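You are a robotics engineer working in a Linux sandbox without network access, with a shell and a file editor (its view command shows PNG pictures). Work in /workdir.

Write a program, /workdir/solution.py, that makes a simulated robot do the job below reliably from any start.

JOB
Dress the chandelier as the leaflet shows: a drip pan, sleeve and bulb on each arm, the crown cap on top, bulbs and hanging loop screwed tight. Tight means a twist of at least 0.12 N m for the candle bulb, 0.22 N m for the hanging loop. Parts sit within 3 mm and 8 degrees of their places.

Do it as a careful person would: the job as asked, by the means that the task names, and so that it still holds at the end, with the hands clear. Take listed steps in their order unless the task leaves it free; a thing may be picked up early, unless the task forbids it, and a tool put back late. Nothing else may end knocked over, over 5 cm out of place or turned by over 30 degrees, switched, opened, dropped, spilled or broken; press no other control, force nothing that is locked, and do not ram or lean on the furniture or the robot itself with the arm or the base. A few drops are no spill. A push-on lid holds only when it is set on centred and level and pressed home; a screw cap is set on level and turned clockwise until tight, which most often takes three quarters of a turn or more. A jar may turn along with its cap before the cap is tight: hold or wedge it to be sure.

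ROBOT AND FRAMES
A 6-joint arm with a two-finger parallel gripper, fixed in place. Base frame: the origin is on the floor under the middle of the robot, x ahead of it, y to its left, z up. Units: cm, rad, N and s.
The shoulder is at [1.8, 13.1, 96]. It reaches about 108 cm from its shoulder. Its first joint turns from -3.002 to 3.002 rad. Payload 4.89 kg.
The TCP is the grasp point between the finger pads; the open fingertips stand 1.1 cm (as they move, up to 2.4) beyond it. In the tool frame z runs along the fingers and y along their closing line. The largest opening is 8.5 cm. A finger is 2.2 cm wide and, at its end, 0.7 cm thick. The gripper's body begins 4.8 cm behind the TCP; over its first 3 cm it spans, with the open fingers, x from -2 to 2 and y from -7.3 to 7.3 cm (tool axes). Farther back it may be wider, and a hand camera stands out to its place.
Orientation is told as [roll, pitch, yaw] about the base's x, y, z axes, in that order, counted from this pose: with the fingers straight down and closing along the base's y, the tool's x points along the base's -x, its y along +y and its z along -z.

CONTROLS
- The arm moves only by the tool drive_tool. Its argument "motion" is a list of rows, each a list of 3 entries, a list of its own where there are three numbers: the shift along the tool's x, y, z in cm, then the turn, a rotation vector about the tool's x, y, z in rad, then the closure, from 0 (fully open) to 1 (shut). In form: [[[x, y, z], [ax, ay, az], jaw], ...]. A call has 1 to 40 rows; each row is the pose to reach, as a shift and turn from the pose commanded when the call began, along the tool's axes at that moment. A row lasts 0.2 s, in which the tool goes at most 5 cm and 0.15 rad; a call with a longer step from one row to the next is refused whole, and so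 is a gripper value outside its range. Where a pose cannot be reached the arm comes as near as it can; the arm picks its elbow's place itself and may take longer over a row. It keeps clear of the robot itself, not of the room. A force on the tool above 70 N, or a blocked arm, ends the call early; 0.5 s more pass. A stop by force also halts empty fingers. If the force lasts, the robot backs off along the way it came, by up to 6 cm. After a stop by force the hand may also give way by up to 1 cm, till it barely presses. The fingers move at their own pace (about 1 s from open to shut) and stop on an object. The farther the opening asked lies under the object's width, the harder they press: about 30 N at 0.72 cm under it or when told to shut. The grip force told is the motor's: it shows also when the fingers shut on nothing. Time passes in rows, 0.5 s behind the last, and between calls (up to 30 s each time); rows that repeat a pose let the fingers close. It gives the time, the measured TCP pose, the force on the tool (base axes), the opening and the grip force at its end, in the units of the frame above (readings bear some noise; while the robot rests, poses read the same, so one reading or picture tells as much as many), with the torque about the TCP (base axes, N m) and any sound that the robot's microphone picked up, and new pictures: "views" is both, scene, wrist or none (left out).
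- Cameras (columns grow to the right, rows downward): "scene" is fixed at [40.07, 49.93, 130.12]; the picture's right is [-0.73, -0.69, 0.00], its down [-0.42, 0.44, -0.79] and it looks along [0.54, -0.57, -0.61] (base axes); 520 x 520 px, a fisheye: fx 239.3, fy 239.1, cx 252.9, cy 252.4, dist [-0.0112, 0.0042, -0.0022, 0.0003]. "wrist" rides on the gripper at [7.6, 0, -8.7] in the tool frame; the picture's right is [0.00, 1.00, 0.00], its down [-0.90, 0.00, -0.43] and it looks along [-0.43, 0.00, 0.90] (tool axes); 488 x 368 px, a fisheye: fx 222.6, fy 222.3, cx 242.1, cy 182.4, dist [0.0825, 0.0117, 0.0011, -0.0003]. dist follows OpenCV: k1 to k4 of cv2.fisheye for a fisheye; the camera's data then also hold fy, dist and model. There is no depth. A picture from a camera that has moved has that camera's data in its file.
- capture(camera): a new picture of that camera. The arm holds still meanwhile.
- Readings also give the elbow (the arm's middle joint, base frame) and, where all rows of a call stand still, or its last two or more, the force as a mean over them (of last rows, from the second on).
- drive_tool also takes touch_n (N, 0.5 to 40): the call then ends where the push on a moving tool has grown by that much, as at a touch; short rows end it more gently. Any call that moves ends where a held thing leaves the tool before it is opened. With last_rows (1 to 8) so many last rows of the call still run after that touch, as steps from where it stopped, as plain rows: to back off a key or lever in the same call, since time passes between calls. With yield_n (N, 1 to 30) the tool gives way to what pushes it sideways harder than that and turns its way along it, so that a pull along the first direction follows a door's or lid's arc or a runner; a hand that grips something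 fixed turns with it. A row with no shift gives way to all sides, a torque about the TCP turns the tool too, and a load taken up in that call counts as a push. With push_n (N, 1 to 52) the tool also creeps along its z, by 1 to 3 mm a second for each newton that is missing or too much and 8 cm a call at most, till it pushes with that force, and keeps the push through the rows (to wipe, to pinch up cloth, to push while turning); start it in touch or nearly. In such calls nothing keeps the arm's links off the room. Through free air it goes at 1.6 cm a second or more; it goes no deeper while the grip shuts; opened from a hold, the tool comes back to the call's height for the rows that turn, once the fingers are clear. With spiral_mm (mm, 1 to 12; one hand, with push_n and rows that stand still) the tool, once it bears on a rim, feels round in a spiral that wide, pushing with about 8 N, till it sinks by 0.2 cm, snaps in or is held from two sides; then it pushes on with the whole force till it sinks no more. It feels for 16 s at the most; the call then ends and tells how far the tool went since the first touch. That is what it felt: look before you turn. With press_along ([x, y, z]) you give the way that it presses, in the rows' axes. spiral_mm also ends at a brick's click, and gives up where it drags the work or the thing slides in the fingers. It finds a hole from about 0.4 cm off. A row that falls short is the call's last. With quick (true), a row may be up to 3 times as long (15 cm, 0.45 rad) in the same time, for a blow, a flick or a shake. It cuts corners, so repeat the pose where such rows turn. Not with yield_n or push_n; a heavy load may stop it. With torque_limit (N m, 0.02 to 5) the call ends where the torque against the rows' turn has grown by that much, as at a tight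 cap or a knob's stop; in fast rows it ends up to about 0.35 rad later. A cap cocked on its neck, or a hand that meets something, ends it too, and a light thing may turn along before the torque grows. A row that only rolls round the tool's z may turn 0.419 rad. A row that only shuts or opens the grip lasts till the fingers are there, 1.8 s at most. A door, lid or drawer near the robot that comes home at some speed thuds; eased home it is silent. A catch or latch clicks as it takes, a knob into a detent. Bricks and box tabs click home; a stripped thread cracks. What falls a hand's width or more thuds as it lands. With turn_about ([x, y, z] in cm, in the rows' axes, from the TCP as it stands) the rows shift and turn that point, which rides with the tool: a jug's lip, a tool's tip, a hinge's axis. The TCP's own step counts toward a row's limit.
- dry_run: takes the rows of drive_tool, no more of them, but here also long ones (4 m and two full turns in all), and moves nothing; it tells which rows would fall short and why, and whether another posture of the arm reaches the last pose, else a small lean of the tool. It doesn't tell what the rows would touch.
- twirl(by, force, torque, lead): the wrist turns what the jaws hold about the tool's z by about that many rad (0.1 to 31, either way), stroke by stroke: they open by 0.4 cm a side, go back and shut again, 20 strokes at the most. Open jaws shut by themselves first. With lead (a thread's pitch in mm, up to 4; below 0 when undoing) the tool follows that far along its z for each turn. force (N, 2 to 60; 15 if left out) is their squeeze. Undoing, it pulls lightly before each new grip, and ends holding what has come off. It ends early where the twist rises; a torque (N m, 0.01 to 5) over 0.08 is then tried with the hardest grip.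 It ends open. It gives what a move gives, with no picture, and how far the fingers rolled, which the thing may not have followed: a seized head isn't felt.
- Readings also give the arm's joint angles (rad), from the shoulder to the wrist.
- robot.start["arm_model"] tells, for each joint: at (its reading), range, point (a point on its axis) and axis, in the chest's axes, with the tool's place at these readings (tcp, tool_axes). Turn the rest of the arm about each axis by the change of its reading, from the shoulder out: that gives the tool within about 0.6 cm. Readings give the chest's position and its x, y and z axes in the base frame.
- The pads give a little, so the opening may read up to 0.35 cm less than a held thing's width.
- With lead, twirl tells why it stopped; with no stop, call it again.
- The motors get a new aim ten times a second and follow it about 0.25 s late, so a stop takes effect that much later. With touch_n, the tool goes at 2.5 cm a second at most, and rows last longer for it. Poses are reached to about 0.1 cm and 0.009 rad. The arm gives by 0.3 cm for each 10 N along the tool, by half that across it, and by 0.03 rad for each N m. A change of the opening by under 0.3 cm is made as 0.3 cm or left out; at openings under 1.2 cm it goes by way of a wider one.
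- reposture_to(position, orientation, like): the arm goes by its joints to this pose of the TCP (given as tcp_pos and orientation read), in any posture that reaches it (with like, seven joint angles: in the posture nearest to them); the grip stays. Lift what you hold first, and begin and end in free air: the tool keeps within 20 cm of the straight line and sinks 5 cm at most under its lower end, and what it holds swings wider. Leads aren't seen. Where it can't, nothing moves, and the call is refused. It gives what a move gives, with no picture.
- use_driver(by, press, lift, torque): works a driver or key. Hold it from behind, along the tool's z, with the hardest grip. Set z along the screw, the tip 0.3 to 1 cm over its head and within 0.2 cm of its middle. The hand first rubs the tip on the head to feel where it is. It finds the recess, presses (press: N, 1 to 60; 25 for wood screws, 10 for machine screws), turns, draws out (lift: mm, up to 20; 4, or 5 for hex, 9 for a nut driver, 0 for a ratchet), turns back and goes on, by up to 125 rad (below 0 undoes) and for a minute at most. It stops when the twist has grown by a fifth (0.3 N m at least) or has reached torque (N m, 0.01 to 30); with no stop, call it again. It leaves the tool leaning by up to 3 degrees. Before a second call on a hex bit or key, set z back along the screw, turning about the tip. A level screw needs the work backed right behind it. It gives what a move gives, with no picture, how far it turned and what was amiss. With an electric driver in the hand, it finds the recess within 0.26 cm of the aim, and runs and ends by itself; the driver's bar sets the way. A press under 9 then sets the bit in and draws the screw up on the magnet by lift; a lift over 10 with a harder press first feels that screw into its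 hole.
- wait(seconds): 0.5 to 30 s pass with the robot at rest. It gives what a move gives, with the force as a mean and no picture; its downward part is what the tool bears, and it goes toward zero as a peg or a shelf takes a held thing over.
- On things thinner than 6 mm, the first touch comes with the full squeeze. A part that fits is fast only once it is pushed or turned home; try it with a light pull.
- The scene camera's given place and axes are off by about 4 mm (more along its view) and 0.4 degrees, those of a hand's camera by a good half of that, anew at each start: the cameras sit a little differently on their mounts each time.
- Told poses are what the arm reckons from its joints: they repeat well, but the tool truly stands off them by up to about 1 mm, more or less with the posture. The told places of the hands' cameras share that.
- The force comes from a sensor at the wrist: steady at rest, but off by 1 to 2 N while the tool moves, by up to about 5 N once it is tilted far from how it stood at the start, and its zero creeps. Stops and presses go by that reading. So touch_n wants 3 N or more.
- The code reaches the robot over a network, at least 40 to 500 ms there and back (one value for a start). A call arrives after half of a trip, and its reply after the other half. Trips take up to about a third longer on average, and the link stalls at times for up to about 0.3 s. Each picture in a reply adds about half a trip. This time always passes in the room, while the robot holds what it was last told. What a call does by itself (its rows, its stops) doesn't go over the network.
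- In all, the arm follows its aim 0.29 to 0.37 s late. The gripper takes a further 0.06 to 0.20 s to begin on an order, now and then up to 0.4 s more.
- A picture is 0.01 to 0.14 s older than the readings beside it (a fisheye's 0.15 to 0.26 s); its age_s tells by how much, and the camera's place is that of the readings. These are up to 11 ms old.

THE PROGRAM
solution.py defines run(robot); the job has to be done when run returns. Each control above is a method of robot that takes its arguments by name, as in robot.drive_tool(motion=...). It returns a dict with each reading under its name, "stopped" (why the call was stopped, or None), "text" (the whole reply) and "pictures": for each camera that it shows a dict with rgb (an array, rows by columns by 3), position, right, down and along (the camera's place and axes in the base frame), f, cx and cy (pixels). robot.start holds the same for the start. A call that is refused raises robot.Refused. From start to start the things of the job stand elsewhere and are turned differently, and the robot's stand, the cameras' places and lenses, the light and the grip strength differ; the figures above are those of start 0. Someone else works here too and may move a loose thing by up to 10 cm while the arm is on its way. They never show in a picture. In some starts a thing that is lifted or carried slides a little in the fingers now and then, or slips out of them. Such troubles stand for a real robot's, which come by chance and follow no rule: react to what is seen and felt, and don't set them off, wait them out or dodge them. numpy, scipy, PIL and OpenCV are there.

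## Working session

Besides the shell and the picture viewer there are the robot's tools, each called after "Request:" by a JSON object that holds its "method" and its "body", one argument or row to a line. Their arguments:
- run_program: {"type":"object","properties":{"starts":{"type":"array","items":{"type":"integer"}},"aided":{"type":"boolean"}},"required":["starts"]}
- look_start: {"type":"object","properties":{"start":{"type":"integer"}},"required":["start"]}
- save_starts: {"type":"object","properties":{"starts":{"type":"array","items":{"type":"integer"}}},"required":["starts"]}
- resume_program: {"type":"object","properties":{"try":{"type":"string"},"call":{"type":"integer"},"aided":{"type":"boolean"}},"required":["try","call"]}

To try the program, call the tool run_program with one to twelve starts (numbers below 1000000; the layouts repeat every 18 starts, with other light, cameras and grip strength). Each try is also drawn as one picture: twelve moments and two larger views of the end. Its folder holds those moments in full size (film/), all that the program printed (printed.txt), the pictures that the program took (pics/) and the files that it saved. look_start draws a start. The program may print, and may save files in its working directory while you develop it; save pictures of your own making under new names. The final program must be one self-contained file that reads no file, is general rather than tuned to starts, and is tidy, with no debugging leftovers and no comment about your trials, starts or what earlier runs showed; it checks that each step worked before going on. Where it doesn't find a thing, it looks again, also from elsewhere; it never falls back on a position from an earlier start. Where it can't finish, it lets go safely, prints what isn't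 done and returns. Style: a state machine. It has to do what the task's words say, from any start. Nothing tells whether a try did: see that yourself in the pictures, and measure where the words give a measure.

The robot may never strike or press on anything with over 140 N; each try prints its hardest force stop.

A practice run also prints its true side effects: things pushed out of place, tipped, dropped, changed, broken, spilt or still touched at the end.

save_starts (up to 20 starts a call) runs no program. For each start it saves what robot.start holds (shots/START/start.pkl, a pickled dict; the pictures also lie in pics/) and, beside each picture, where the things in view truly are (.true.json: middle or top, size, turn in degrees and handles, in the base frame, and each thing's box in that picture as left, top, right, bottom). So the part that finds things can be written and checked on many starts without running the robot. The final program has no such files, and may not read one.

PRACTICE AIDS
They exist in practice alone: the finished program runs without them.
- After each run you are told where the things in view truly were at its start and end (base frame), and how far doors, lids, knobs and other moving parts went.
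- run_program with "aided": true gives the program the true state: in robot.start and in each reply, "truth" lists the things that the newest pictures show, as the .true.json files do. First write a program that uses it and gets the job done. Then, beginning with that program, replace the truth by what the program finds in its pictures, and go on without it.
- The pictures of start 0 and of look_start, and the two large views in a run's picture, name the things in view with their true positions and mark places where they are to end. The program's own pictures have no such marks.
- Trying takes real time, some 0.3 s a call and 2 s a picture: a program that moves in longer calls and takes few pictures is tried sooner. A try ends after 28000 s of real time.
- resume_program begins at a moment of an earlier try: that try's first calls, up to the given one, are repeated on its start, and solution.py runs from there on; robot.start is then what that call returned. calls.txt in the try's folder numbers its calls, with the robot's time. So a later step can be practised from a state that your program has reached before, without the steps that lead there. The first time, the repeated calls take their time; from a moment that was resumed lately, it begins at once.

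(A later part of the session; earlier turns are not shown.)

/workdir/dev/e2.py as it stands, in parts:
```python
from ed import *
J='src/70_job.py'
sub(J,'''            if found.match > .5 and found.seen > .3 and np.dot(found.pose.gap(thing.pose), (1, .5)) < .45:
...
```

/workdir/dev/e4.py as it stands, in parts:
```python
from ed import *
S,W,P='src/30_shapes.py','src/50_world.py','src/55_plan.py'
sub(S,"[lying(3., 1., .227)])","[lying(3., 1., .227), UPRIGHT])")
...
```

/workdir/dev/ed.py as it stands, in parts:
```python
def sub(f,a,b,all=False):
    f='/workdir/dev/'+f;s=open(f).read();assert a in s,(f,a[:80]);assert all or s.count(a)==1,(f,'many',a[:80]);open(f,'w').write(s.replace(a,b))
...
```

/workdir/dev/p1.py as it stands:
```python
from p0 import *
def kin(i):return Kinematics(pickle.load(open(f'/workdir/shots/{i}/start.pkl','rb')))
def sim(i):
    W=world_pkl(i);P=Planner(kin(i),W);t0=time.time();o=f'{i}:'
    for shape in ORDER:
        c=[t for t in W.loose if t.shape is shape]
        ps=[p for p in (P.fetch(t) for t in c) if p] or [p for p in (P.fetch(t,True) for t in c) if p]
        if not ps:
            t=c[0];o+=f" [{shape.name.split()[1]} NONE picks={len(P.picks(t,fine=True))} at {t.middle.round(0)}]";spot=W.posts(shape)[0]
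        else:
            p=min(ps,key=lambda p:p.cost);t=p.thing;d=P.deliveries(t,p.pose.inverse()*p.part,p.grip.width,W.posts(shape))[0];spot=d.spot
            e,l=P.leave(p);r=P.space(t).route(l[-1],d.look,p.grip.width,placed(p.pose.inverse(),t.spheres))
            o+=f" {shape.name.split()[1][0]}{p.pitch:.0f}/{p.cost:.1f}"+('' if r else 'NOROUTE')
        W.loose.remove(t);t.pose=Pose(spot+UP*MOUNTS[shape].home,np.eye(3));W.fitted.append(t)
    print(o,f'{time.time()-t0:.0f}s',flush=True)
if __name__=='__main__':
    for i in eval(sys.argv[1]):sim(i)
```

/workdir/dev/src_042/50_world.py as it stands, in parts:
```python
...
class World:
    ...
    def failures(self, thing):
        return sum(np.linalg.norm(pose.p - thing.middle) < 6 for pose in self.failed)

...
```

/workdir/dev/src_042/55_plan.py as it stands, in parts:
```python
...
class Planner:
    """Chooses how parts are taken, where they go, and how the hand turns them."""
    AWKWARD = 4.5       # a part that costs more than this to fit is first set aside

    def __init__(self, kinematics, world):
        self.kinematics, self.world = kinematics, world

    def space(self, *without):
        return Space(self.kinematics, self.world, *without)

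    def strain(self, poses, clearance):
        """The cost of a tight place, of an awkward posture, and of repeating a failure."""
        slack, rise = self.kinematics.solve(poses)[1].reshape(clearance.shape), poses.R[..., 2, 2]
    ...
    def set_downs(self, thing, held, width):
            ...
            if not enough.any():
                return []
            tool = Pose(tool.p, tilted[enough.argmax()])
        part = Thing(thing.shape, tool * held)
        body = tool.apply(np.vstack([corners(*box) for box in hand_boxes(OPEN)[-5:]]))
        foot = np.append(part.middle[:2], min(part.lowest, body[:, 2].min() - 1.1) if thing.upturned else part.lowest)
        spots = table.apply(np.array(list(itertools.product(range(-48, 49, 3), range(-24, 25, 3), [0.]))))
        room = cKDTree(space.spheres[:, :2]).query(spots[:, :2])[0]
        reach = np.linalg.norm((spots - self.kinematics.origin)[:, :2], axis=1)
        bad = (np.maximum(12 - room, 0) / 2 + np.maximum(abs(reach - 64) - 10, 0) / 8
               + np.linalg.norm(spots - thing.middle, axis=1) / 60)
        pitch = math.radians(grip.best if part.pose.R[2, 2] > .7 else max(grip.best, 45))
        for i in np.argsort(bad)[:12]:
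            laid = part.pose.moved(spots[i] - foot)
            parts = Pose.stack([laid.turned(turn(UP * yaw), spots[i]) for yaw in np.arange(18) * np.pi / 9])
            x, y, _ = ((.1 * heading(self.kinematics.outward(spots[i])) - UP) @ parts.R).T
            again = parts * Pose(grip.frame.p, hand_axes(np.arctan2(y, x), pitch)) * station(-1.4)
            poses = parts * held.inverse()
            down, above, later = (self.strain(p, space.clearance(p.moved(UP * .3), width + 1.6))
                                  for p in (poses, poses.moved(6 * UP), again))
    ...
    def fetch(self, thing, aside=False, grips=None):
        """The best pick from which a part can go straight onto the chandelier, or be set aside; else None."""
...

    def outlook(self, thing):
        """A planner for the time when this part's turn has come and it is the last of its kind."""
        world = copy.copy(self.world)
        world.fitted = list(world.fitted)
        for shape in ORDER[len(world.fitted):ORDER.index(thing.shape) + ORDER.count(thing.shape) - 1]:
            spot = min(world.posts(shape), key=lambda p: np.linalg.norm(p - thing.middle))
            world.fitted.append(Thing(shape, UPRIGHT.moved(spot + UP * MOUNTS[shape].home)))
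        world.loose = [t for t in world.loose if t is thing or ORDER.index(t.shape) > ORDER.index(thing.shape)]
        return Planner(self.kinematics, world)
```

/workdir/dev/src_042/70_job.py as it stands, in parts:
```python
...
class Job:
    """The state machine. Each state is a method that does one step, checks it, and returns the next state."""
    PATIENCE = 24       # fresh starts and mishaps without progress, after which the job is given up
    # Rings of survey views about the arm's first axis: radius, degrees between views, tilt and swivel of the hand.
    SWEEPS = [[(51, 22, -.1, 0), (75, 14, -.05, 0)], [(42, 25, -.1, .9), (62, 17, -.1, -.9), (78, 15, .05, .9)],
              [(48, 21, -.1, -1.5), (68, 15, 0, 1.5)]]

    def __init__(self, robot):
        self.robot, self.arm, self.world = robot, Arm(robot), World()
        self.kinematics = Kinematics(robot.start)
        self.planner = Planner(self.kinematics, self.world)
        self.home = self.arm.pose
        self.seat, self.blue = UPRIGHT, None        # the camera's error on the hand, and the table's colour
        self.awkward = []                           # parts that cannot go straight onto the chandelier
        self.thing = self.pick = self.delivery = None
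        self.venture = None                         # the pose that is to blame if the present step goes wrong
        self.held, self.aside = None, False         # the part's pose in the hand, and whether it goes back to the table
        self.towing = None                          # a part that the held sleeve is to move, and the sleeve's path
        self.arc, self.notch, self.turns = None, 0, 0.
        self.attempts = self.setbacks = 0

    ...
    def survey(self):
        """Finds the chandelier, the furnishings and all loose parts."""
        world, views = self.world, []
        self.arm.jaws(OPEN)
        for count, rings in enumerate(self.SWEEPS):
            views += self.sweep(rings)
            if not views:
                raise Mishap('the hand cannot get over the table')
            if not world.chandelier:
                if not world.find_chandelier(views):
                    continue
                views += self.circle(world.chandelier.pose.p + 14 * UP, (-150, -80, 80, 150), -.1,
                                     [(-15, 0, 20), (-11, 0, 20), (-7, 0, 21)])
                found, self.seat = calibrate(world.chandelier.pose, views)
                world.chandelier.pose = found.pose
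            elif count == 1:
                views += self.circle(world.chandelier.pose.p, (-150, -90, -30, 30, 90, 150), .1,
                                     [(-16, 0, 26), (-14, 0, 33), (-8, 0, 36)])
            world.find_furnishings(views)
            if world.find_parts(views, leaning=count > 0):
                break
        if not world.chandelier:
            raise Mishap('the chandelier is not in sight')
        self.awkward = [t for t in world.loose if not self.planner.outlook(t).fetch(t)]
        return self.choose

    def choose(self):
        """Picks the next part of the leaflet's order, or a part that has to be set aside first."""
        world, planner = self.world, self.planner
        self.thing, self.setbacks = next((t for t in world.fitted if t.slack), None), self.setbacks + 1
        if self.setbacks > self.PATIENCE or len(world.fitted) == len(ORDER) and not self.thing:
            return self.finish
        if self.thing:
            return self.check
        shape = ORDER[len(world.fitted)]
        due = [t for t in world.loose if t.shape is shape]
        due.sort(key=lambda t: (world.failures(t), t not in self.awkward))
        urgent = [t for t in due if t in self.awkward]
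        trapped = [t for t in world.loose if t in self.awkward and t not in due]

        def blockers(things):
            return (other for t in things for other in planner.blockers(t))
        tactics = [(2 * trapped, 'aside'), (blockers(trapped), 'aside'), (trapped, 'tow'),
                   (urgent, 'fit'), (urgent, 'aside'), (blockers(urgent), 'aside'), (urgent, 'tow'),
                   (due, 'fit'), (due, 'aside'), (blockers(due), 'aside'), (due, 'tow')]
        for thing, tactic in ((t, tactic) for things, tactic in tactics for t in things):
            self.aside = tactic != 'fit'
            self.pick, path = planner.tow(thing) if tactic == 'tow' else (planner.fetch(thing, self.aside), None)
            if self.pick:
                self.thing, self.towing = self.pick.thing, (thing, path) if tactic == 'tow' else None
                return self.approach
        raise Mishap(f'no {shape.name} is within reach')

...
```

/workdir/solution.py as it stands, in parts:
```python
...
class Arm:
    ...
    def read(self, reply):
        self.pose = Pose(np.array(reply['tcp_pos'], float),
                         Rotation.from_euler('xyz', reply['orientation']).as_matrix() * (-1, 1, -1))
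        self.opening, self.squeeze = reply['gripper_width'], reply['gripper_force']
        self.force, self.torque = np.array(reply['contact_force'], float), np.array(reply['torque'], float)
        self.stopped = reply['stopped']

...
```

```bash
cd /workdir/dev; python3 - <<'E'
from ed import *
sub('src/55_plan.py','''        reach = np.linalg.norm((spots - self.kinematics.origin)[:, :2], axis=1)
        bad = (np.maximum(12 - room, 0) / 2 + np.maximum(abs(reach - 64) - 10, 0) / 8
               + np.linalg.norm(spots - thing.middle, axis=1) / 60)
''','''        reach, inside, carried = (np.linalg.norm((spots - point)[:, :2], axis=1)
                                  for point in (self.kinematics.origin, self.world.chandelier.pose.p, thing.middle))
        bad = (np.maximum(12 - room, 0) / 2 + np.maximum(abs(reach - 64) - 10, 0) / 8 + np.maximum(24 - inside, 0) / 3
               + carried / 100)
''')
sub('src/55_plan.py','''    def outlook(self, thing):
        """A planner for the time when this part's turn has come and it is the last of its kind."""
''','''    def cornered(self, thing):
        """Whether a part will be hard to take once its turn has come and it is the last of its kind."""
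''')
sub('src/55_plan.py','''        return Planner(self.kinematics, world)
''','''        later = Planner(self.kinematics, world)
        if later.fetch(thing):
            return False
        pick = later.fetch(thing, aside=True)
        return not pick or pick.cost > self.EASY
''')
sub('src/55_plan.py','''    AWKWARD = 4.5       # a part that costs more than this to fit is first set aside
''','''    AWKWARD = 4.5       # a part that costs more than this to fit is first set aside
    EASY = 1.5          # if setting it aside will cost no more than this, that can wait for its turn
''')
sub('src/70_job.py','''if not self.planner.outlook(t).fetch(t)]''','''if self.planner.cornered(t)]''')
sub('src/70_job.py','''# parts that cannot go straight onto the chandelier''','''# parts that are best taken before the chandelier fills''')
sub('src/70_job.py','''        due = [t for t in world.loose if t.shape is shape]
        due.sort(key=lambda t: (world.failures(t), t not in self.awkward))
        urgent = [t for t in due if t in self.awkward]
        trapped = [t for t in world.loose if t in self.awkward and t not in due]
''','''        loose = sorted(world.loose, key=lambda t: (world.failures(t), t not in self.awkward))
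        due = [t for t in loose if t.shape is shape]
        urgent = [t for t in due if t in self.awkward]
        trapped = [t for t in loose if t in self.awkward and t not in due]
''')
sub('src/70_job.py','PATIENCE = 24 ','PATIENCE = 48 ')
E
./par.sh s2.py | sort -n
```

```text
0.0: [b[ 23. -31.] 4.1 >[ 36. -21.] 1.7] [b[14. -6.] 1.2 >[39.  6.] 2.3] [b[2. 5.] 0.9 >[ 6. 12.] 2.0] p1.2 p0.6 p0.6 p0.6 s0.2 s0.2 s0.2 s0.2 b0.4 b0.4 b0.7 b0.4 c0.8 l1.7 fitted 14 14s
1.0: [b[ 4. -0.] 2.8 >[ 48. -12.] 0.5] p0.6 p0.6 p0.6 p2.0 s0.3 s0.2 s0.2 s0.2 b0.7 b2.2 b0.4 b1.4 c0.8 [l[ 13. -15.] 0.7 >[ 39. -15.] 0.3] l1.8 fitted 14 17s
2.0: [b[ 3. -0.] 1.2 >[45. -0.] 0.5] [b[12. -4.] 1.3 >[18. 12.] 0.5] [p[-11.  -7.] 4.5 >[48. 18.] 2.1] p1.3 p0.7 p0.6 p0.6 s0.2 s0.2 s1.2 s0.2 b0.4 b0.4 b0.4 b0.7 c0.8 l1.8 fitted 14 24s
3.0: p0.6 p0.6 p1.2 p1.2 s0.2 s0.9 s0.2 s0.2 b2.4 b2.5 b1.2 [b[ 15. -28.] 1.0 >[ 39. -24.] 0.3] b0.4 c3.4 l2.8 fitted 14 14s
4.0: [l[12. -9.] 1.7 >[45. -3.] 0.6] p0.6 p0.6 p0.6 p0.8 s0.2 s0.2 s0.3 s0.2 b0.4 b0.4 b2.4 [b[ 16. -22.] 1.5 >[ 39. -21.] 0.3] b0.4 c0.8 l1.8 fitted 14 17s
5.0: [b[ -9. -12.] 1.6 >[-48.   0.] 1.8] [c[5. 4.] 2.5 >[-0. 15.] 2.8] p1.5 p0.6 p1.9 p0.6 s1.1 s0.2 s0.3 s0.3 b3.4 b0.4 b1.6 b0.4 c1.7 l1.8 fitted 14 17s
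6.0: [l[5. 1.] 7.5 >[ 45. -24.] 0.7] [b[32.  2.] 4.9 >[45. -9.] 2.7] p0.6 p0.6 p1.2 p0.6 s0.2 s0.2 s0.2 s0.3 b2.5 b1.2 b0.7 b1.0 c3.1 l1.8 fitted 14 39s
7.0: [b[-8.  5.] 2.2 >[-45. -12.] 2.6] [c[7. 5.] 2.0 >[36. -9.] 2.6] p0.6 p0.6 p2.0 p1.2 s0.2 s0.2 s0.3 s0.2 b1.0 b0.4 b1.6 [b[-45. -12.] 0.5 >[-39. -24.] 0.7] b0.4 c0.8 l3.5 fitted 14 31s
8.0: [b[11. -5.] 2.1 >[48.  3.] 0.8] [l[-0. -3.] 4.9 >[33.  9.] 1.0] p4.0 p0.6 p1.8 p0.6 s0.2 s0.2 s0.5 s0.2 b0.7 b0.4 b0.7 b0.4 c0.8 l1.8 fitted 14 27s
9.0: [b[-2.  3.] 1.6 >[ 48. -21.] 1.1] p0.6 p0.6 p0.6 p0.6 s0.2 s0.2 s0.2 s0.2 b0.4 b0.4 b1.0 [b[ 11. -28.] 1.0 >[ 39. -24.] 0.3] b0.4 c0.8 l2.6 fitted 14 17s
10.0: p0.6 p0.6 p0.6 p0.6 s0.2 s0.9 s0.9 s0.2 b2.8 b0.4 b0.7 b2.9 c0.8 l2.4 fitted 14 9s
11.0: p0.6 p0.6 p0.6 p1.8 s0.2 s0.2 s0.9 s0.2 b0.4 b1.5 b0.4 b2.4 c0.8 l2.5 fitted 14 18s
12.0: [b[-10. -14.] 2.3 >[36. 12.] 0.6] TOW [s[-37. -30.] 2.5 >[48.  3.] 0.9] p0.6 p1.6 p1.2 p1.6 s0.2 s0.2 s0.2 s0.5 b0.7 b0.4 [b[10.  6.] 1.2 >[36. 12.] 0.3] b0.4 [b[ 20. -24.] 1.2 >[39. -3.] 0.3] b0.4 c2.7 l1.7 fitted 14 34s
13.0: [l[6. 3.] 2.6 >[-33. -15.] 1.2] p0.6 p0.6 p0.6 p0.6 s0.2 s0.3 s0.3 s0.4 b0.7 b1.5 b0.4 [b[ 11. -25.] 1.3 >[ 36. -24.] 0.4] b0.4 c2.1 l1.7 fitted 14 23s
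14.0: [b[  6. -21.] 4.5 >[-48. -24.] 1.2] [b[ -5. -20.] 5.7 >[ 48. -18.] 3.9] [s[-1. -5.] 6.5 >[-42. -24.] 3.8] p0.6 p0.6 p1.2 p1.6 s0.3 s0.2 s0.3 s0.4 b0.4 b2.8 b0.4 b1.6 c1.7 [l[ 34. -12.] 0.9 >[-39. -21.] 0.8] l1.7 fitted 14 61s
15.0: [b[ 0. -0.] 4.1 >[-33.  -9.] 2.6] [l[  6. -20.] 7.3 >[-48.  -3.] 6.1] p1.9 p0.6 p1.6 p1.2 s0.2 s0.2 s0.2 s0.2 b0.4 b2.8 b3.0 [b[ 28. -24.] 1.2 >[-36.  -9.] 1.3] b0.4 c2.7 l1.8 fitted 14 116s
16.0: [b[2. 1.] 1.0 >[ 42. -24.] 0.5] p0.6 p0.6 p1.6 p2.1 s0.2 s0.2 s0.3 s0.2 b0.4 b2.4 b1.0 b0.4 c0.8 l1.7 fitted 14 15s
17.0: [b[15. -1.] 5.6 >[-48. -18.] 0.7] p0.6 p0.6 p1.1 p0.6 s0.2 s0.2 s1.7 s0.3 b0.4 b0.4 b1.0 b0.4 c0.8 l1.7 fitted 14 38s
```

```bash
cd /workdir/dev; cat build.sh; ./build.sh 14; python3 -c "import ast;ast.parse(open('../solution.py').read())"
```

```text
#!/bin/bash
cd /workdir/dev
python3 - "$@" <<'P'
import glob,sys
s='\n\n\n'.join(open(f).read().strip('\n') for f in sorted(glob.glob('src/*.py')))+'\n'
if len(sys.argv)>1:s+=open('patch.py').read()+f'PATIENCE = {sys.argv[1]}\n'
open('../solution.py','w').write(s);compile(s,'s','exec');print(s.count('\n'),'lines')
P
1895 lines
```

Request:
{"method": "run_program", "body": {
  "starts": [140,122,50,32,14,68,86,15,7,12],
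  "aided": true
}}

```text
start 140: the program ran to its end; ended at 4131 s after 1278 calls; force stops 0; side effects: ch bulb2 on the floor; picture: runs/043_start140/film.png
truly, at the start (base frame, cm): drip pan middle [76.5, 14.6, 74.8], turned -111.0 degrees; candle sleeve middle [78.1, 3.0, 78.7], turned -136.0 degrees; drip pan middle [90.6, 20.7, 74.8], turned 123.0 degrees; candle sleeve middle [96.0, -6.0, 77.5], turned -53.0 degrees; drip pan middle [85.0, -5.9, 74.8], turned 176.0 degrees; candle sleeve middle [92.4, -19.0, 78.3], turned -27.0 degrees; drip pan middle [68.4, -57.4, 74.8], turned -167.0 degrees; candle sleeve middle [83.0, -12.1, 77.5], turned 7.0 degrees; crown cap middle [70.0, -31.1, 74.7], turned -44.0 degrees; candle bulb middle [84.2, -36.1, 75.7], turned 79.0 degrees; candle bulb middle [94.2, -34.5, 75.7], turned -43.0 degrees; candle bulb middle [76.5, -26.1, 75.7], turned 138.0 degrees; candle bulb middle [77.7, -15.6, 75.7], turned 130.0 degrees; hanging loop middle [85.9, -54.8, 75.0], turned 78.0 degrees
truly, at the end (base frame, cm): drip pan middle [76.6, -29.8, 83.6], turned -96.0 degrees; candle sleeve middle [96.4, -29.9, 86.7], turned -16.0 degrees; drip pan middle [76.6, -10.1, 83.6], turned 152.0 degrees; candle sleeve middle [76.6, -29.9, 86.7], turned 119.0 degrees; drip pan middle [96.4, -10.1, 83.6], turned -124.0 degrees; candle sleeve middle [76.7, -10.1, 86.7], turned 165.0 degrees; drip pan middle [96.4, -29.9, 83.6], turned -174.0 degrees; candle sleeve middle [96.4, -10.1, 86.7], turned 57.0 degrees; crown cap middle [70.0, -31.1, 74.7], turned -44.0 degrees; candle bulb middle [76.6, -29.9, 93.7], turned 56.0 degrees; candle bulb middle [76.6, -10.1, 93.7], turned -107.0 degrees; candle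 bulb middle [27.4, -3.8, 1.7], turned -174.0 degrees; candle bulb middle [96.4, -10.1, 93.7], turned 133.0 degrees; hanging loop middle [85.9, -54.8, 75.0], turned 78.0 degrees
grip: stopped in row 2: the held thing left the tool; the commanded pose is now the measured one
carry: stopped in row 12: the held thing left the tool; the commanded pose is now the measured one
approach: the candle bulb is no longer where it was
grip: stopped in row 7: the held thing left the tool; the commanded pose is now the measured one
choose: no candle bulb is within reach
choose: no candle bulb is within reach
choose: no candle bulb is within reach
choose: no candle bulb is within reach
choose: no candle bulb is within reach
choose: no candle bulb is within reach
choose: no candle bulb is within reach
choose: no candle bulb is within reach
choose: no candle bulb is within reach
choose: no candle bulb is within reach
Not done: a candle bulb is not on.
Not done: a crown cap is not on.
Not done: a hanging loop is not on.

start 122: the program ran to its end; ended at 2671 s after 772 calls; force stops 0; side effects: none; picture: runs/043_start122/film.png
truly, at the start (base frame, cm): drip pan middle [76.5, 14.6, 74.8], turned -111.0 degrees; candle sleeve middle [78.1, 3.0, 78.7], turned -136.0 degrees; drip pan middle [90.6, 20.7, 74.8], turned 123.0 degrees; candle sleeve middle [96.0, -6.0, 77.5], turned -53.0 degrees; drip pan middle [85.0, -5.9, 74.8], turned 176.0 degrees; candle sleeve middle [92.4, -19.0, 78.3], turned -27.0 degrees; drip pan middle [68.4, -57.4, 74.8], turned -167.0 degrees; candle sleeve middle [83.0, -12.1, 77.5], turned 7.0 degrees; crown cap middle [70.0, -31.1, 74.7], turned -44.0 degrees; candle bulb middle [84.2, -36.1, 75.7], turned 79.0 degrees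; candle bulb middle [94.2, -34.5, 75.7], turned -43.0 degrees; candle bulb middle [76.5, -26.1, 75.7], turned 138.0 degrees; candle bulb middle [77.7, -15.6, 75.7], turned 130.0 degrees; hanging loop middle [85.9, -54.8, 75.0], turned 78.0 degrees
truly, at the end (base frame, cm): drip pan middle [76.6, -10.0, 83.6], turned -100.0 degrees; candle sleeve middle [96.3, -29.9, 86.7], turned -133.0 degrees; drip pan middle [76.6, -29.9, 83.6], turned 121.0 degrees; candle sleeve middle [76.6, -29.8, 86.7], turned 115.0 degrees; drip pan middle [96.5, -29.9, 83.6], turned -123.0 degrees; candle sleeve middle [76.6, -10.0, 86.7], turned 167.0 degrees; drip pan middle [96.4, -10.1, 83.6], turned -168.0 degrees; candle sleeve middle [96.4, -10.0, 86.7], turned 57.0 degrees; crown cap middle [86.6, -19.9, 98.0], turned 156.0 degrees; candle bulb middle [76.6, -10.1, 93.7], turned 69.0 degrees; candle bulb middle [96.4, -10.1, 93.7], turned 78.0 degrees; candle bulb middle [76.6, -29.9, 93.7], turned -81.0 degrees; candle bulb middle [96.4, -29.9, 93.7], turned 117.0 degrees; hanging loop middle [86.5, -20.0, 101.7], turned 92.0 degrees

start 50: the program ran to its end; ended at 1793 s after 444 calls; force stops 0; side effects: none; picture: runs/043_start50/film.png
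truly, at the start (base frame, cm): drip pan middle [76.5, 14.6, 74.8], turned -111.0 degrees; candle sleeve middle [78.1, 3.0, 78.7], turned -136.0 degrees; drip pan middle [90.6, 20.7, 74.8], turned 123.0 degrees; candle sleeve middle [96.0, -6.0, 77.5], turned -53.0 degrees; drip pan middle [85.0, -5.9, 74.8], turned 176.0 degrees; candle sleeve middle [92.4, -19.0, 78.3], turned -27.0 degrees; drip pan middle [68.4, -57.4, 74.8], turned -167.0 degrees; candle sleeve middle [83.0, -12.1, 77.5], turned 7.0 degrees; crown cap middle [70.0, -31.1, 74.7], turned -44.0 degrees; candle bulb middle [84.2, -36.1, 75.7], turned 79.0 degrees; candle bulb middle [94.2, -34.5, 75.7], turned -43.0 degrees; candle bulb middle [76.5, -26.1, 75.7], turned 138.0 degrees; candle bulb middle [77.7, -15.6, 75.7], turned 130.0 degrees; hanging loop middle [85.9, -54.8, 75.0], turned 78.0 degrees
truly, at the end (base frame, cm): drip pan middle [76.6, -10.0, 83.6], turned -92.0 degrees; candle sleeve middle [96.4, -10.0, 86.7], turned 93.0 degrees; drip pan middle [76.6, -29.8, 83.6], turned 126.0 degrees; candle sleeve middle [76.5, -29.9, 86.7], turned 118.0 degrees; drip pan middle [96.5, -29.9, 83.6], turned -175.0 degrees; candle sleeve middle [97.2, -19.4, 75.1], turned -90.0 degrees; drip pan middle [96.4, -10.1, 83.6], turned -160.0 degrees; candle sleeve middle [76.7, -10.1, 86.7], turned 166.0 degrees; crown cap middle [70.0, -31.1, 74.7], turned -44.0 degrees; candle bulb middle [84.2, -36.1, 75.7], turned 79.0 degrees; candle bulb middle [94.2, -34.5, 75.7], turned -43.0 degrees; candle bulb middle [73.8, 27.7, 75.7], turned 78.0 degrees; candle bulb middle [80.7, -68.1, 75.7], turned -1.0 degrees; hanging loop middle [85.9, -54.8, 75.0], turned 78.0 degrees
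approach: the fingers touched something on the way to the candle sleeve
choose: no candle sleeve is within reach
choose: no candle sleeve is within reach
choose: no candle sleeve is within reach
choose: no candle sleeve is within reach
choose: no candle sleeve is within reach
choose: no candle sleeve is within reach
choose: no candle sleeve is within reach
choose: no candle sleeve is within reach
choose: no candle sleeve is within reach
choose: no candle sleeve is within reach
choose: no candle sleeve is within reach
choose: no candle sleeve is within reach
choose: no candle sleeve is within reach
Not done: a candle sleeve is not on.
Not done: a candle bulb is not on.
Not done: a candle bulb is not on.
Not done: a candle bulb is not on.
Not done: a candle bulb is not on.
Not done: a crown cap is not on.
Not done: a hanging loop is not on.

start 32: the program ran to its end; ended at 2704 s after 881 calls; force stops 0; side effects: none; picture: runs/043_start32/film.png
truly, at the start (base frame, cm): drip pan middle [76.5, 14.6, 74.8], turned -111.0 degrees; candle sleeve middle [78.1, 3.0, 78.7], turned -136.0 degrees; drip pan middle [90.6, 20.7, 74.8], turned 123.0 degrees; candle sleeve middle [96.0, -6.0, 77.5], turned -53.0 degrees; drip pan middle [85.0, -5.9, 74.8], turned 176.0 degrees; candle sleeve middle [92.4, -19.0, 78.3], turned -27.0 degrees; drip pan middle [68.4, -57.4, 74.8], turned -167.0 degrees; candle sleeve middle [83.0, -12.1, 77.5], turned 7.0 degrees; crown cap middle [70.0, -31.1, 74.7], turned -44.0 degrees; candle bulb middle [84.2, -36.1, 75.7], turned 79.0 degrees; candle bulb middle [94.2, -34.5, 75.7], turned -43.0 degrees; candle bulb middle [76.5, -26.1, 75.7], turned 138.0 degrees; candle bulb middle [77.7, -15.6, 75.7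], turned 130.0 degrees; hanging loop middle [85.9, -54.8, 75.0], turned 78.0 degrees
truly, at the end (base frame, cm): drip pan middle [76.6, -10.1, 83.6], turned -88.0 degrees; candle sleeve middle [96.4, -29.9, 86.7], turned -135.0 degrees; drip pan middle [96.5, -29.9, 83.6], turned 24.0 degrees; candle sleeve middle [76.7, -29.8, 86.7], turned 116.0 degrees; drip pan middle [96.4, -10.0, 83.6], turned -166.0 degrees; candle sleeve middle [76.6, -10.1, 86.7], turned 179.0 degrees; drip pan middle [76.6, -29.8, 83.6], turned -166.0 degrees; candle sleeve middle [96.4, -10.1, 86.7], turned 63.0 degrees; crown cap middle [86.6, -20.0, 98.0], turned 156.0 degrees; candle bulb middle [76.6, -10.1, 93.7], turned 74.0 degrees; candle bulb middle [96.4, -29.9, 93.7], turned 85.0 degrees; candle bulb middle [76.6, -29.9, 93.7], turned -83.0 degrees; candle bulb middle [96.4, -10.1, 93.7], turned 68.0 degrees; hanging loop middle [86.5, -20.0, 101.7], turned 93.0 degrees

start 14: the program ran to its end; ended at 4082 s after 1183 calls; force stops 0; side effects: none; picture: runs/043_start14/film.png
truly, at the start (base frame, cm): drip pan middle [76.5, 14.6, 74.8], turned -111.0 degrees; candle sleeve middle [78.1, 3.0, 78.7], turned -136.0 degrees; drip pan middle [90.6, 20.7, 74.8], turned 123.0 degrees; candle sleeve middle [96.0, -6.0, 77.5], turned -53.0 degrees; drip pan middle [85.0, -5.9, 74.8], turned 176.0 degrees; candle sleeve middle [92.4, -19.0, 78.3], turned -27.0 degrees; drip pan middle [68.4, -57.4, 74.8], turned -167.0 degrees; candle sleeve middle [83.0, -12.1, 77.5], turned 7.0 degrees; crown cap middle [70.0, -31.1, 74.7], turned -44.0 degrees; candle bulb middle [84.2, -36.1, 75.7], turned 79.0 degrees; candle bulb middle [94.2, -34.5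, 75.7], turned -43.0 degrees; candle bulb middle [76.5, -26.1, 75.7], turned 138.0 degrees; candle bulb middle [77.7, -15.6, 75.7], turned 130.0 degrees; hanging loop middle [85.9, -54.8, 75.0], turned 78.0 degrees
truly, at the end (base frame, cm): drip pan middle [76.5, -29.9, 83.6], turned -108.0 degrees; candle sleeve middle [96.3, -29.9, 86.7], turned 143.0 degrees; drip pan middle [96.4, -10.0, 83.6], turned 136.0 degrees; candle sleeve middle [76.7, -29.9, 86.7], turned 115.0 degrees; drip pan middle [96.3, -29.9, 83.6], turned -121.0 degrees; candle sleeve middle [76.6, -10.1, 86.7], turned 142.0 degrees; drip pan middle [76.6, -10.1, 83.6], turned -170.0 degrees; candle sleeve middle [96.4, -10.0, 86.7], turned 57.0 degrees; crown cap middle [86.6, -20.0, 98.0], turned 155.0 degrees; candle bulb middle [76.6, -29.9, 93.7], turned 62.0 degrees; candle bulb middle [96.4, -10.1, 93.7], turned 91.0 degrees; candle bulb middle [76.6, -10.1, 93.7], turned -86.0 degrees; hanging loop middle [86.5, -20.0, 101.7], turned 89.0 degrees
choose: no candle sleeve is within reach
choose: no candle sleeve is within reach
choose: no candle sleeve is within reach
choose: no candle sleeve is within reach
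choose: no candle sleeve is within reach

start 68: the program ran to its end; ended at 1567 s after 397 calls; force stops 1, the hardest at 155 N; side effects: none; picture: runs/043_start68/film.png
truly, at the start (base frame, cm): drip pan middle [76.5, 14.6, 74.8], turned -111.0 degrees; candle sleeve middle [78.1, 3.0, 78.7], turned -136.0 degrees; drip pan middle [90.6, 20.7, 74.8], turned 123.0 degrees; candle sleeve middle [96.0, -6.0, 77.5], turned -53.0 degrees; drip pan middle [85.0, -5.9, 74.8], turned 176.0 degrees; candle sleeve middle [92.4, -19.0, 78.3], turned -27.0 degrees; drip pan middle [68.4, -57.4, 74.8], turned -167.0 degrees; candle sleeve middle [83.0, -12.1, 77.5], turned 7.0 degrees; crown cap middle [70.0, -31.1, 74.7], turned -44.0 degrees; candle bulb middle [84.2, -36.1, 75.7], turned 79.0 degrees; candle bulb middle [94.2, -34.5, 75.7], turned -43.0 degrees; candle bulb middle [76.5, -26.1, 75.7], turned 138.0 degrees; candle bulb middle [77.7, -15.6, 75.7], turned 130.0 degrees; hanging loop middle [85.9, -54.8, 75.0], turned 78.0 degrees
truly, at the end (base frame, cm): drip pan middle [76.7, -10.1, 83.6], turned -81.0 degrees; candle sleeve middle [96.5, -10.0, 86.7], turned -115.0 degrees; drip pan middle [96.5, -10.1, 83.6], turned 133.0 degrees; candle sleeve middle [76.6, -10.0, 86.7], turned 122.0 degrees; drip pan middle [96.3, -29.9, 83.6], turned -65.0 degrees; candle sleeve middle [98.0, -17.2, 75.1], turned -98.0 degrees; drip pan middle [76.6, -29.9, 83.6], turned -173.0 degrees; candle sleeve middle [76.6, -29.9, 86.7], turned 177.0 degrees; crown cap middle [70.0, -31.1, 74.7], turned -44.0 degrees; candle bulb middle [84.2, -36.1, 75.7], turned 79.0 degrees; candle bulb middle [94.2, -34.5, 75.7], turned -43.0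 degrees; candle bulb middle [79.6, -68.1, 75.7], turned -118.0 degrees; candle bulb middle [73.7, 27.3, 75.7], turned -56.0 degrees; hanging loop middle [85.9, -54.8, 75.0], turned 78.0 degrees
grip: stopped in row 14: the held thing left the tool; the commanded pose is now the measured one
approach: the fingers touched something on the way to the candle sleeve
survey: the hand cannot get over the table
recover: stopped in row 4: the force on the tool changed by as much as was asked; the commanded pose now lies on the row's line, as far along as the tool got
recover: stopped in row 4: the force on the tool changed by as much as was asked; the commanded pose now lies on the row's line, as far along as the tool got
recover: stopped in row 3: the force on the tool changed by as much as was asked; the commanded pose now lies on the row's line, as far along as the tool got
insert: the candle sleeve does not go on
choose: no candle sleeve is within reach
choose: no candle sleeve is within reach
choose: no candle sleeve is within reach
choose: no candle sleeve is within reach
choose: no candle sleeve is within reach
choose: no candle sleeve is within reach
choose: no candle sleeve is within reach
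Not done: a candle sleeve is not on.
Not done: a candle bulb is not on.
Not done: a candle bulb is not on.
Not done: a candle bulb is not on.
Not done: a candle bulb is not on.
Not done: a crown cap is not on.
Not done: a hanging loop is not on.

start 86: the program ran to its end; ended at 3044 s after 803 calls; force stops 0; side effects: none; picture: runs/043_start86/film.png
truly, at the start (base frame, cm): drip pan middle [76.5, 14.6, 74.8], turned -111.0 degrees; candle sleeve middle [78.1, 3.0, 78.7], turned -136.0 degrees; drip pan middle [90.6, 20.7, 74.8], turned 123.0 degrees; candle sleeve middle [96.0, -6.0, 77.5], turned -53.0 degrees; drip pan middle [85.0, -5.9, 74.8], turned 176.0 degrees; candle sleeve middle [92.4, -19.0, 78.3], turned -27.0 degrees; drip pan middle [68.4, -57.4, 74.8], turned -167.0 degrees; candle sleeve middle [83.0, -12.1, 77.5], turned 7.0 degrees; crown cap middle [70.0, -31.1, 74.7], turned -44.0 degrees; candle bulb middle [84.2, -36.1, 75.7], turned 79.0 degrees; candle bulb middle [94.2, -34.5, 75.7], turned -43.0 degrees; candle bulb middle [76.5, -26.1, 75.7], turned 138.0 degrees; candle bulb middle [77.7, -15.6, 75.7], turned 130.0 degrees; hanging loop middle [85.9, -54.8, 75.0], turned 78.0 degrees
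truly, at the end (base frame, cm): drip pan middle [76.6, -10.1, 83.6], turned -99.0 degrees; candle sleeve middle [96.4, -29.9, 86.7], turned -16.0 degrees; drip pan middle [76.6, -29.9, 83.6], turned 124.0 degrees; candle sleeve middle [76.6, -29.9, 86.7], turned 116.0 degrees; candle sleeve middle [76.7, -10.1, 86.7], turned 142.0 degrees; drip pan middle [96.5, -10.0, 83.6], turned -158.0 degrees; candle sleeve middle [96.4, -10.0, 86.7], turned 57.0 degrees; crown cap middle [86.5, -20.0, 98.0], turned 156.0 degrees; candle bulb middle [76.6, -29.9, 93.7], turned 48.0 degrees; candle bulb middle [96.4, -29.9, 93.7], turned 86.0 degrees; candle bulb middle [76.6, -10.1, 93.7], turned -84.0 degrees; candle bulb middle [96.4, -10.1, 93.7], turned 104.0 degrees; hanging loop middle [86.5, -20.0, 101.7], turned 106.0 degrees

start 15: the program ran to its end; ended at 2739 s after 797 calls; force stops 0; side effects: none; picture: runs/043_start15/film.png
truly, at the start (base frame, cm): drip pan middle [39.2, 2.4, 74.8], turned -153.0 degrees; candle sleeve middle [42.1, -21.7, 77.5], turned -25.0 degrees; drip pan middle [52.1, -4.9, 74.8], turned -134.0 degrees; candle sleeve middle [60.6, -9.1, 77.5], turned 151.0 degrees; drip pan middle [40.3, -9.3, 74.8], turned 155.0 degrees; candle sleeve middle [49.9, -32.5, 77.5], turned -26.0 degrees; drip pan middle [59.6, -63.5, 74.8], turned 67.0 degrees; candle sleeve middle [61.0, -30.1, 78.7], turned 163.0 degrees; crown cap middle [50.4, -64.7, 74.7], turned 150.0 degrees; candle bulb middle [67.4, -50.4, 75.7], turned -132.0 degrees; candle bulb middle [74.0, -50.2, 75.7], turned 148.0 degrees; candle bulb middle [43.7, -77.9, 75.7], turned -29.0 degrees; candle bulb middle [41.0, -57.7, 75.7], turned -87.0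 degrees; hanging loop middle [48.2, -56.4, 75.0], turned -111.0 degrees
truly, at the end (base frame, cm): drip pan middle [46.6, -59.9, 83.6], turned 48.0 degrees; candle sleeve middle [46.6, -40.0, 86.7], turned 146.0 degrees; drip pan middle [46.6, -40.1, 83.6], turned -113.0 degrees; candle sleeve middle [66.4, -40.1, 86.7], turned -39.0 degrees; drip pan middle [66.4, -40.1, 83.6], turned 156.0 degrees; candle sleeve middle [46.6, -59.8, 86.7], turned 149.0 degrees; drip pan middle [66.5, -59.9, 83.6], turned 63.0 degrees; candle sleeve middle [66.4, -59.9, 86.7], turned -168.0 degrees; crown cap middle [56.6, -50.0, 98.0], turned -40.0 degrees; candle bulb middle [66.4, -40.1, 93.7], turned -85.0 degrees; candle bulb middle [46.6, -40.1, 93.7], turned 105.0 degrees; candle bulb middle [66.4, -59.9, 93.7], turned -99.0 degrees; candle bulb middle [46.6, -59.9, 93.7], turned 96.0 degrees; hanging loop middle [56.5, -50.0, 101.7], turned 77.0 degrees
grip: stopped in row 9: the held thing left the tool; the commanded pose is now the measured one
carry: stopped in row 5: the held thing left the tool; the commanded pose is now the measured one

start 7: the program ran to its end; ended at 2314 s after 694 calls; force stops 0; side effects: none; picture: runs/043_start7/film.png
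truly, at the start (base frame, cm): drip pan middle [85.1, -2.3, 74.8], turned -46.0 degrees; candle sleeve middle [74.1, -11.2, 77.5], turned 57.0 degrees; drip pan middle [67.4, -25.8, 74.8], turned 57.0 degrees; candle sleeve middle [46.2, -34.3, 77.5], turned -63.0 degrees; drip pan middle [91.4, -25.4, 74.8], turned 118.0 degrees; candle sleeve middle [60.8, -54.5, 77.5], turned -146.0 degrees; drip pan middle [68.3, -72.5, 74.8], turned 129.0 degrees; candle sleeve middle [75.7, -56.2, 77.5], turned 65.0 degrees; crown cap middle [71.6, -60.1, 74.7], turned -45.0 degrees; candle bulb middle [32.5, -67.0, 75.7], turned 176.0 degrees; candle bulb middle [26.1, -63.0, 75.7], turned -168.0 degrees; candle bulb middle [75.0, -48.3, 75.7], turned 9.0 degrees; candle bulb middle [82.2, -49.8, 75.7], turned 12.0 degrees; hanging loop middle [45.9, -81.5, 75.0], turned -162.0 degrees
truly, at the end (base frame, cm): drip pan middle [64.7, -57.6, 83.6], turned -47.0 degrees; candle sleeve middle [64.7, -29.5, 86.7], turned -131.0 degrees; drip pan middle [50.7, -43.5, 83.6], turned -135.0 degrees; candle sleeve middle [64.6, -57.4, 86.7], turned 112.0 degrees; drip pan middle [78.7, -43.5, 83.6], turned 131.0 degrees; candle sleeve middle [50.7, -43.5, 86.7], turned -145.0 degrees; drip pan middle [64.7, -29.5, 83.6], turned -57.0 degrees; candle sleeve middle [78.7, -43.5, 86.7], turned -127.0 degrees; crown cap middle [64.7, -43.4, 98.0], turned 125.0 degrees; candle bulb middle [50.7, -43.5, 93.7], turned -85.0 degrees; candle bulb middle [78.7, -43.5, 93.7], turned 108.0 degrees; candle bulb middle [64.7, -29.5, 93.7], turned -53.0 degrees; candle bulb middle [64.7, -57.5, 93.7], turned 40.0 degrees; hanging loop middle [64.7, -43.5, 101.7], turned 152.0 degrees

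start 12: the program ran to its end; ended at 2808 s after 800 calls; force stops 0; side effects: none; picture: runs/043_start12/film.png
truly, at the start (base frame, cm): drip pan middle [65.7, -57.1, 74.8], turned -95.0 degrees; candle sleeve middle [81.8, -54.6, 78.7], turned -72.0 degrees; drip pan middle [92.8, -35.7, 74.8], turned 94.0 degrees; candle sleeve middle [81.3, -26.0, 77.5], turned 166.0 degrees; drip pan middle [92.7, -58.1, 74.8], turned 125.0 degrees; candle sleeve middle [96.6, -27.8, 77.5], turned -137.0 degrees; drip pan middle [47.2, -44.1, 74.8], turned 8.0 degrees; candle sleeve middle [74.4, -31.5, 77.5], turned -169.0 degrees; crown cap middle [56.5, -35.8, 74.7], turned -68.0 degrees; candle bulb middle [23.5, -50.4, 75.7], turned -88.0 degrees; candle bulb middle [70.3, -43.5, 75.7], turned 76.0 degrees; candle bulb middle [39.5, -33.6, 75.7], turned -7.0 degrees; candle bulb middle [49.5, -63.3, 75.7], turned 153.0 degrees; hanging loop middle [25.0, -40.5, 75.0], turned 20.0 degrees
truly, at the end (base frame, cm): drip pan middle [50.1, -36.6, 83.6], turned 85.0 degrees; candle sleeve middle [69.8, -56.5, 86.7], turned -60.0 degrees; drip pan middle [69.9, -56.4, 83.6], turned 107.0 degrees; candle sleeve middle [50.1, -56.4, 86.7], turned 0.0 degrees; drip pan middle [50.2, -56.4, 83.6], turned -63.0 degrees; candle sleeve middle [69.8, -36.6, 86.7], turned 23.0 degrees; drip pan middle [69.9, -36.6, 83.6], turned 8.0 degrees; candle sleeve middle [50.1, -36.6, 86.7], turned 14.0 degrees; crown cap middle [60.1, -46.5, 98.0], turned 99.0 degrees; candle bulb middle [69.9, -36.6, 93.7], turned 87.0 degrees; candle bulb middle [50.1, -36.6, 93.7], turned -109.0 degrees; candle bulb middle [69.9, -56.4, 93.7], turned 95.0 degrees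; candle bulb middle [50.1, -56.4, 93.7], turned 94.0 degrees; hanging loop middle [60.0, -46.5, 101.7], turned 68.0 degrees
carry: stopped in row 13: the held thing left the tool; the commanded pose is now the measured one
```

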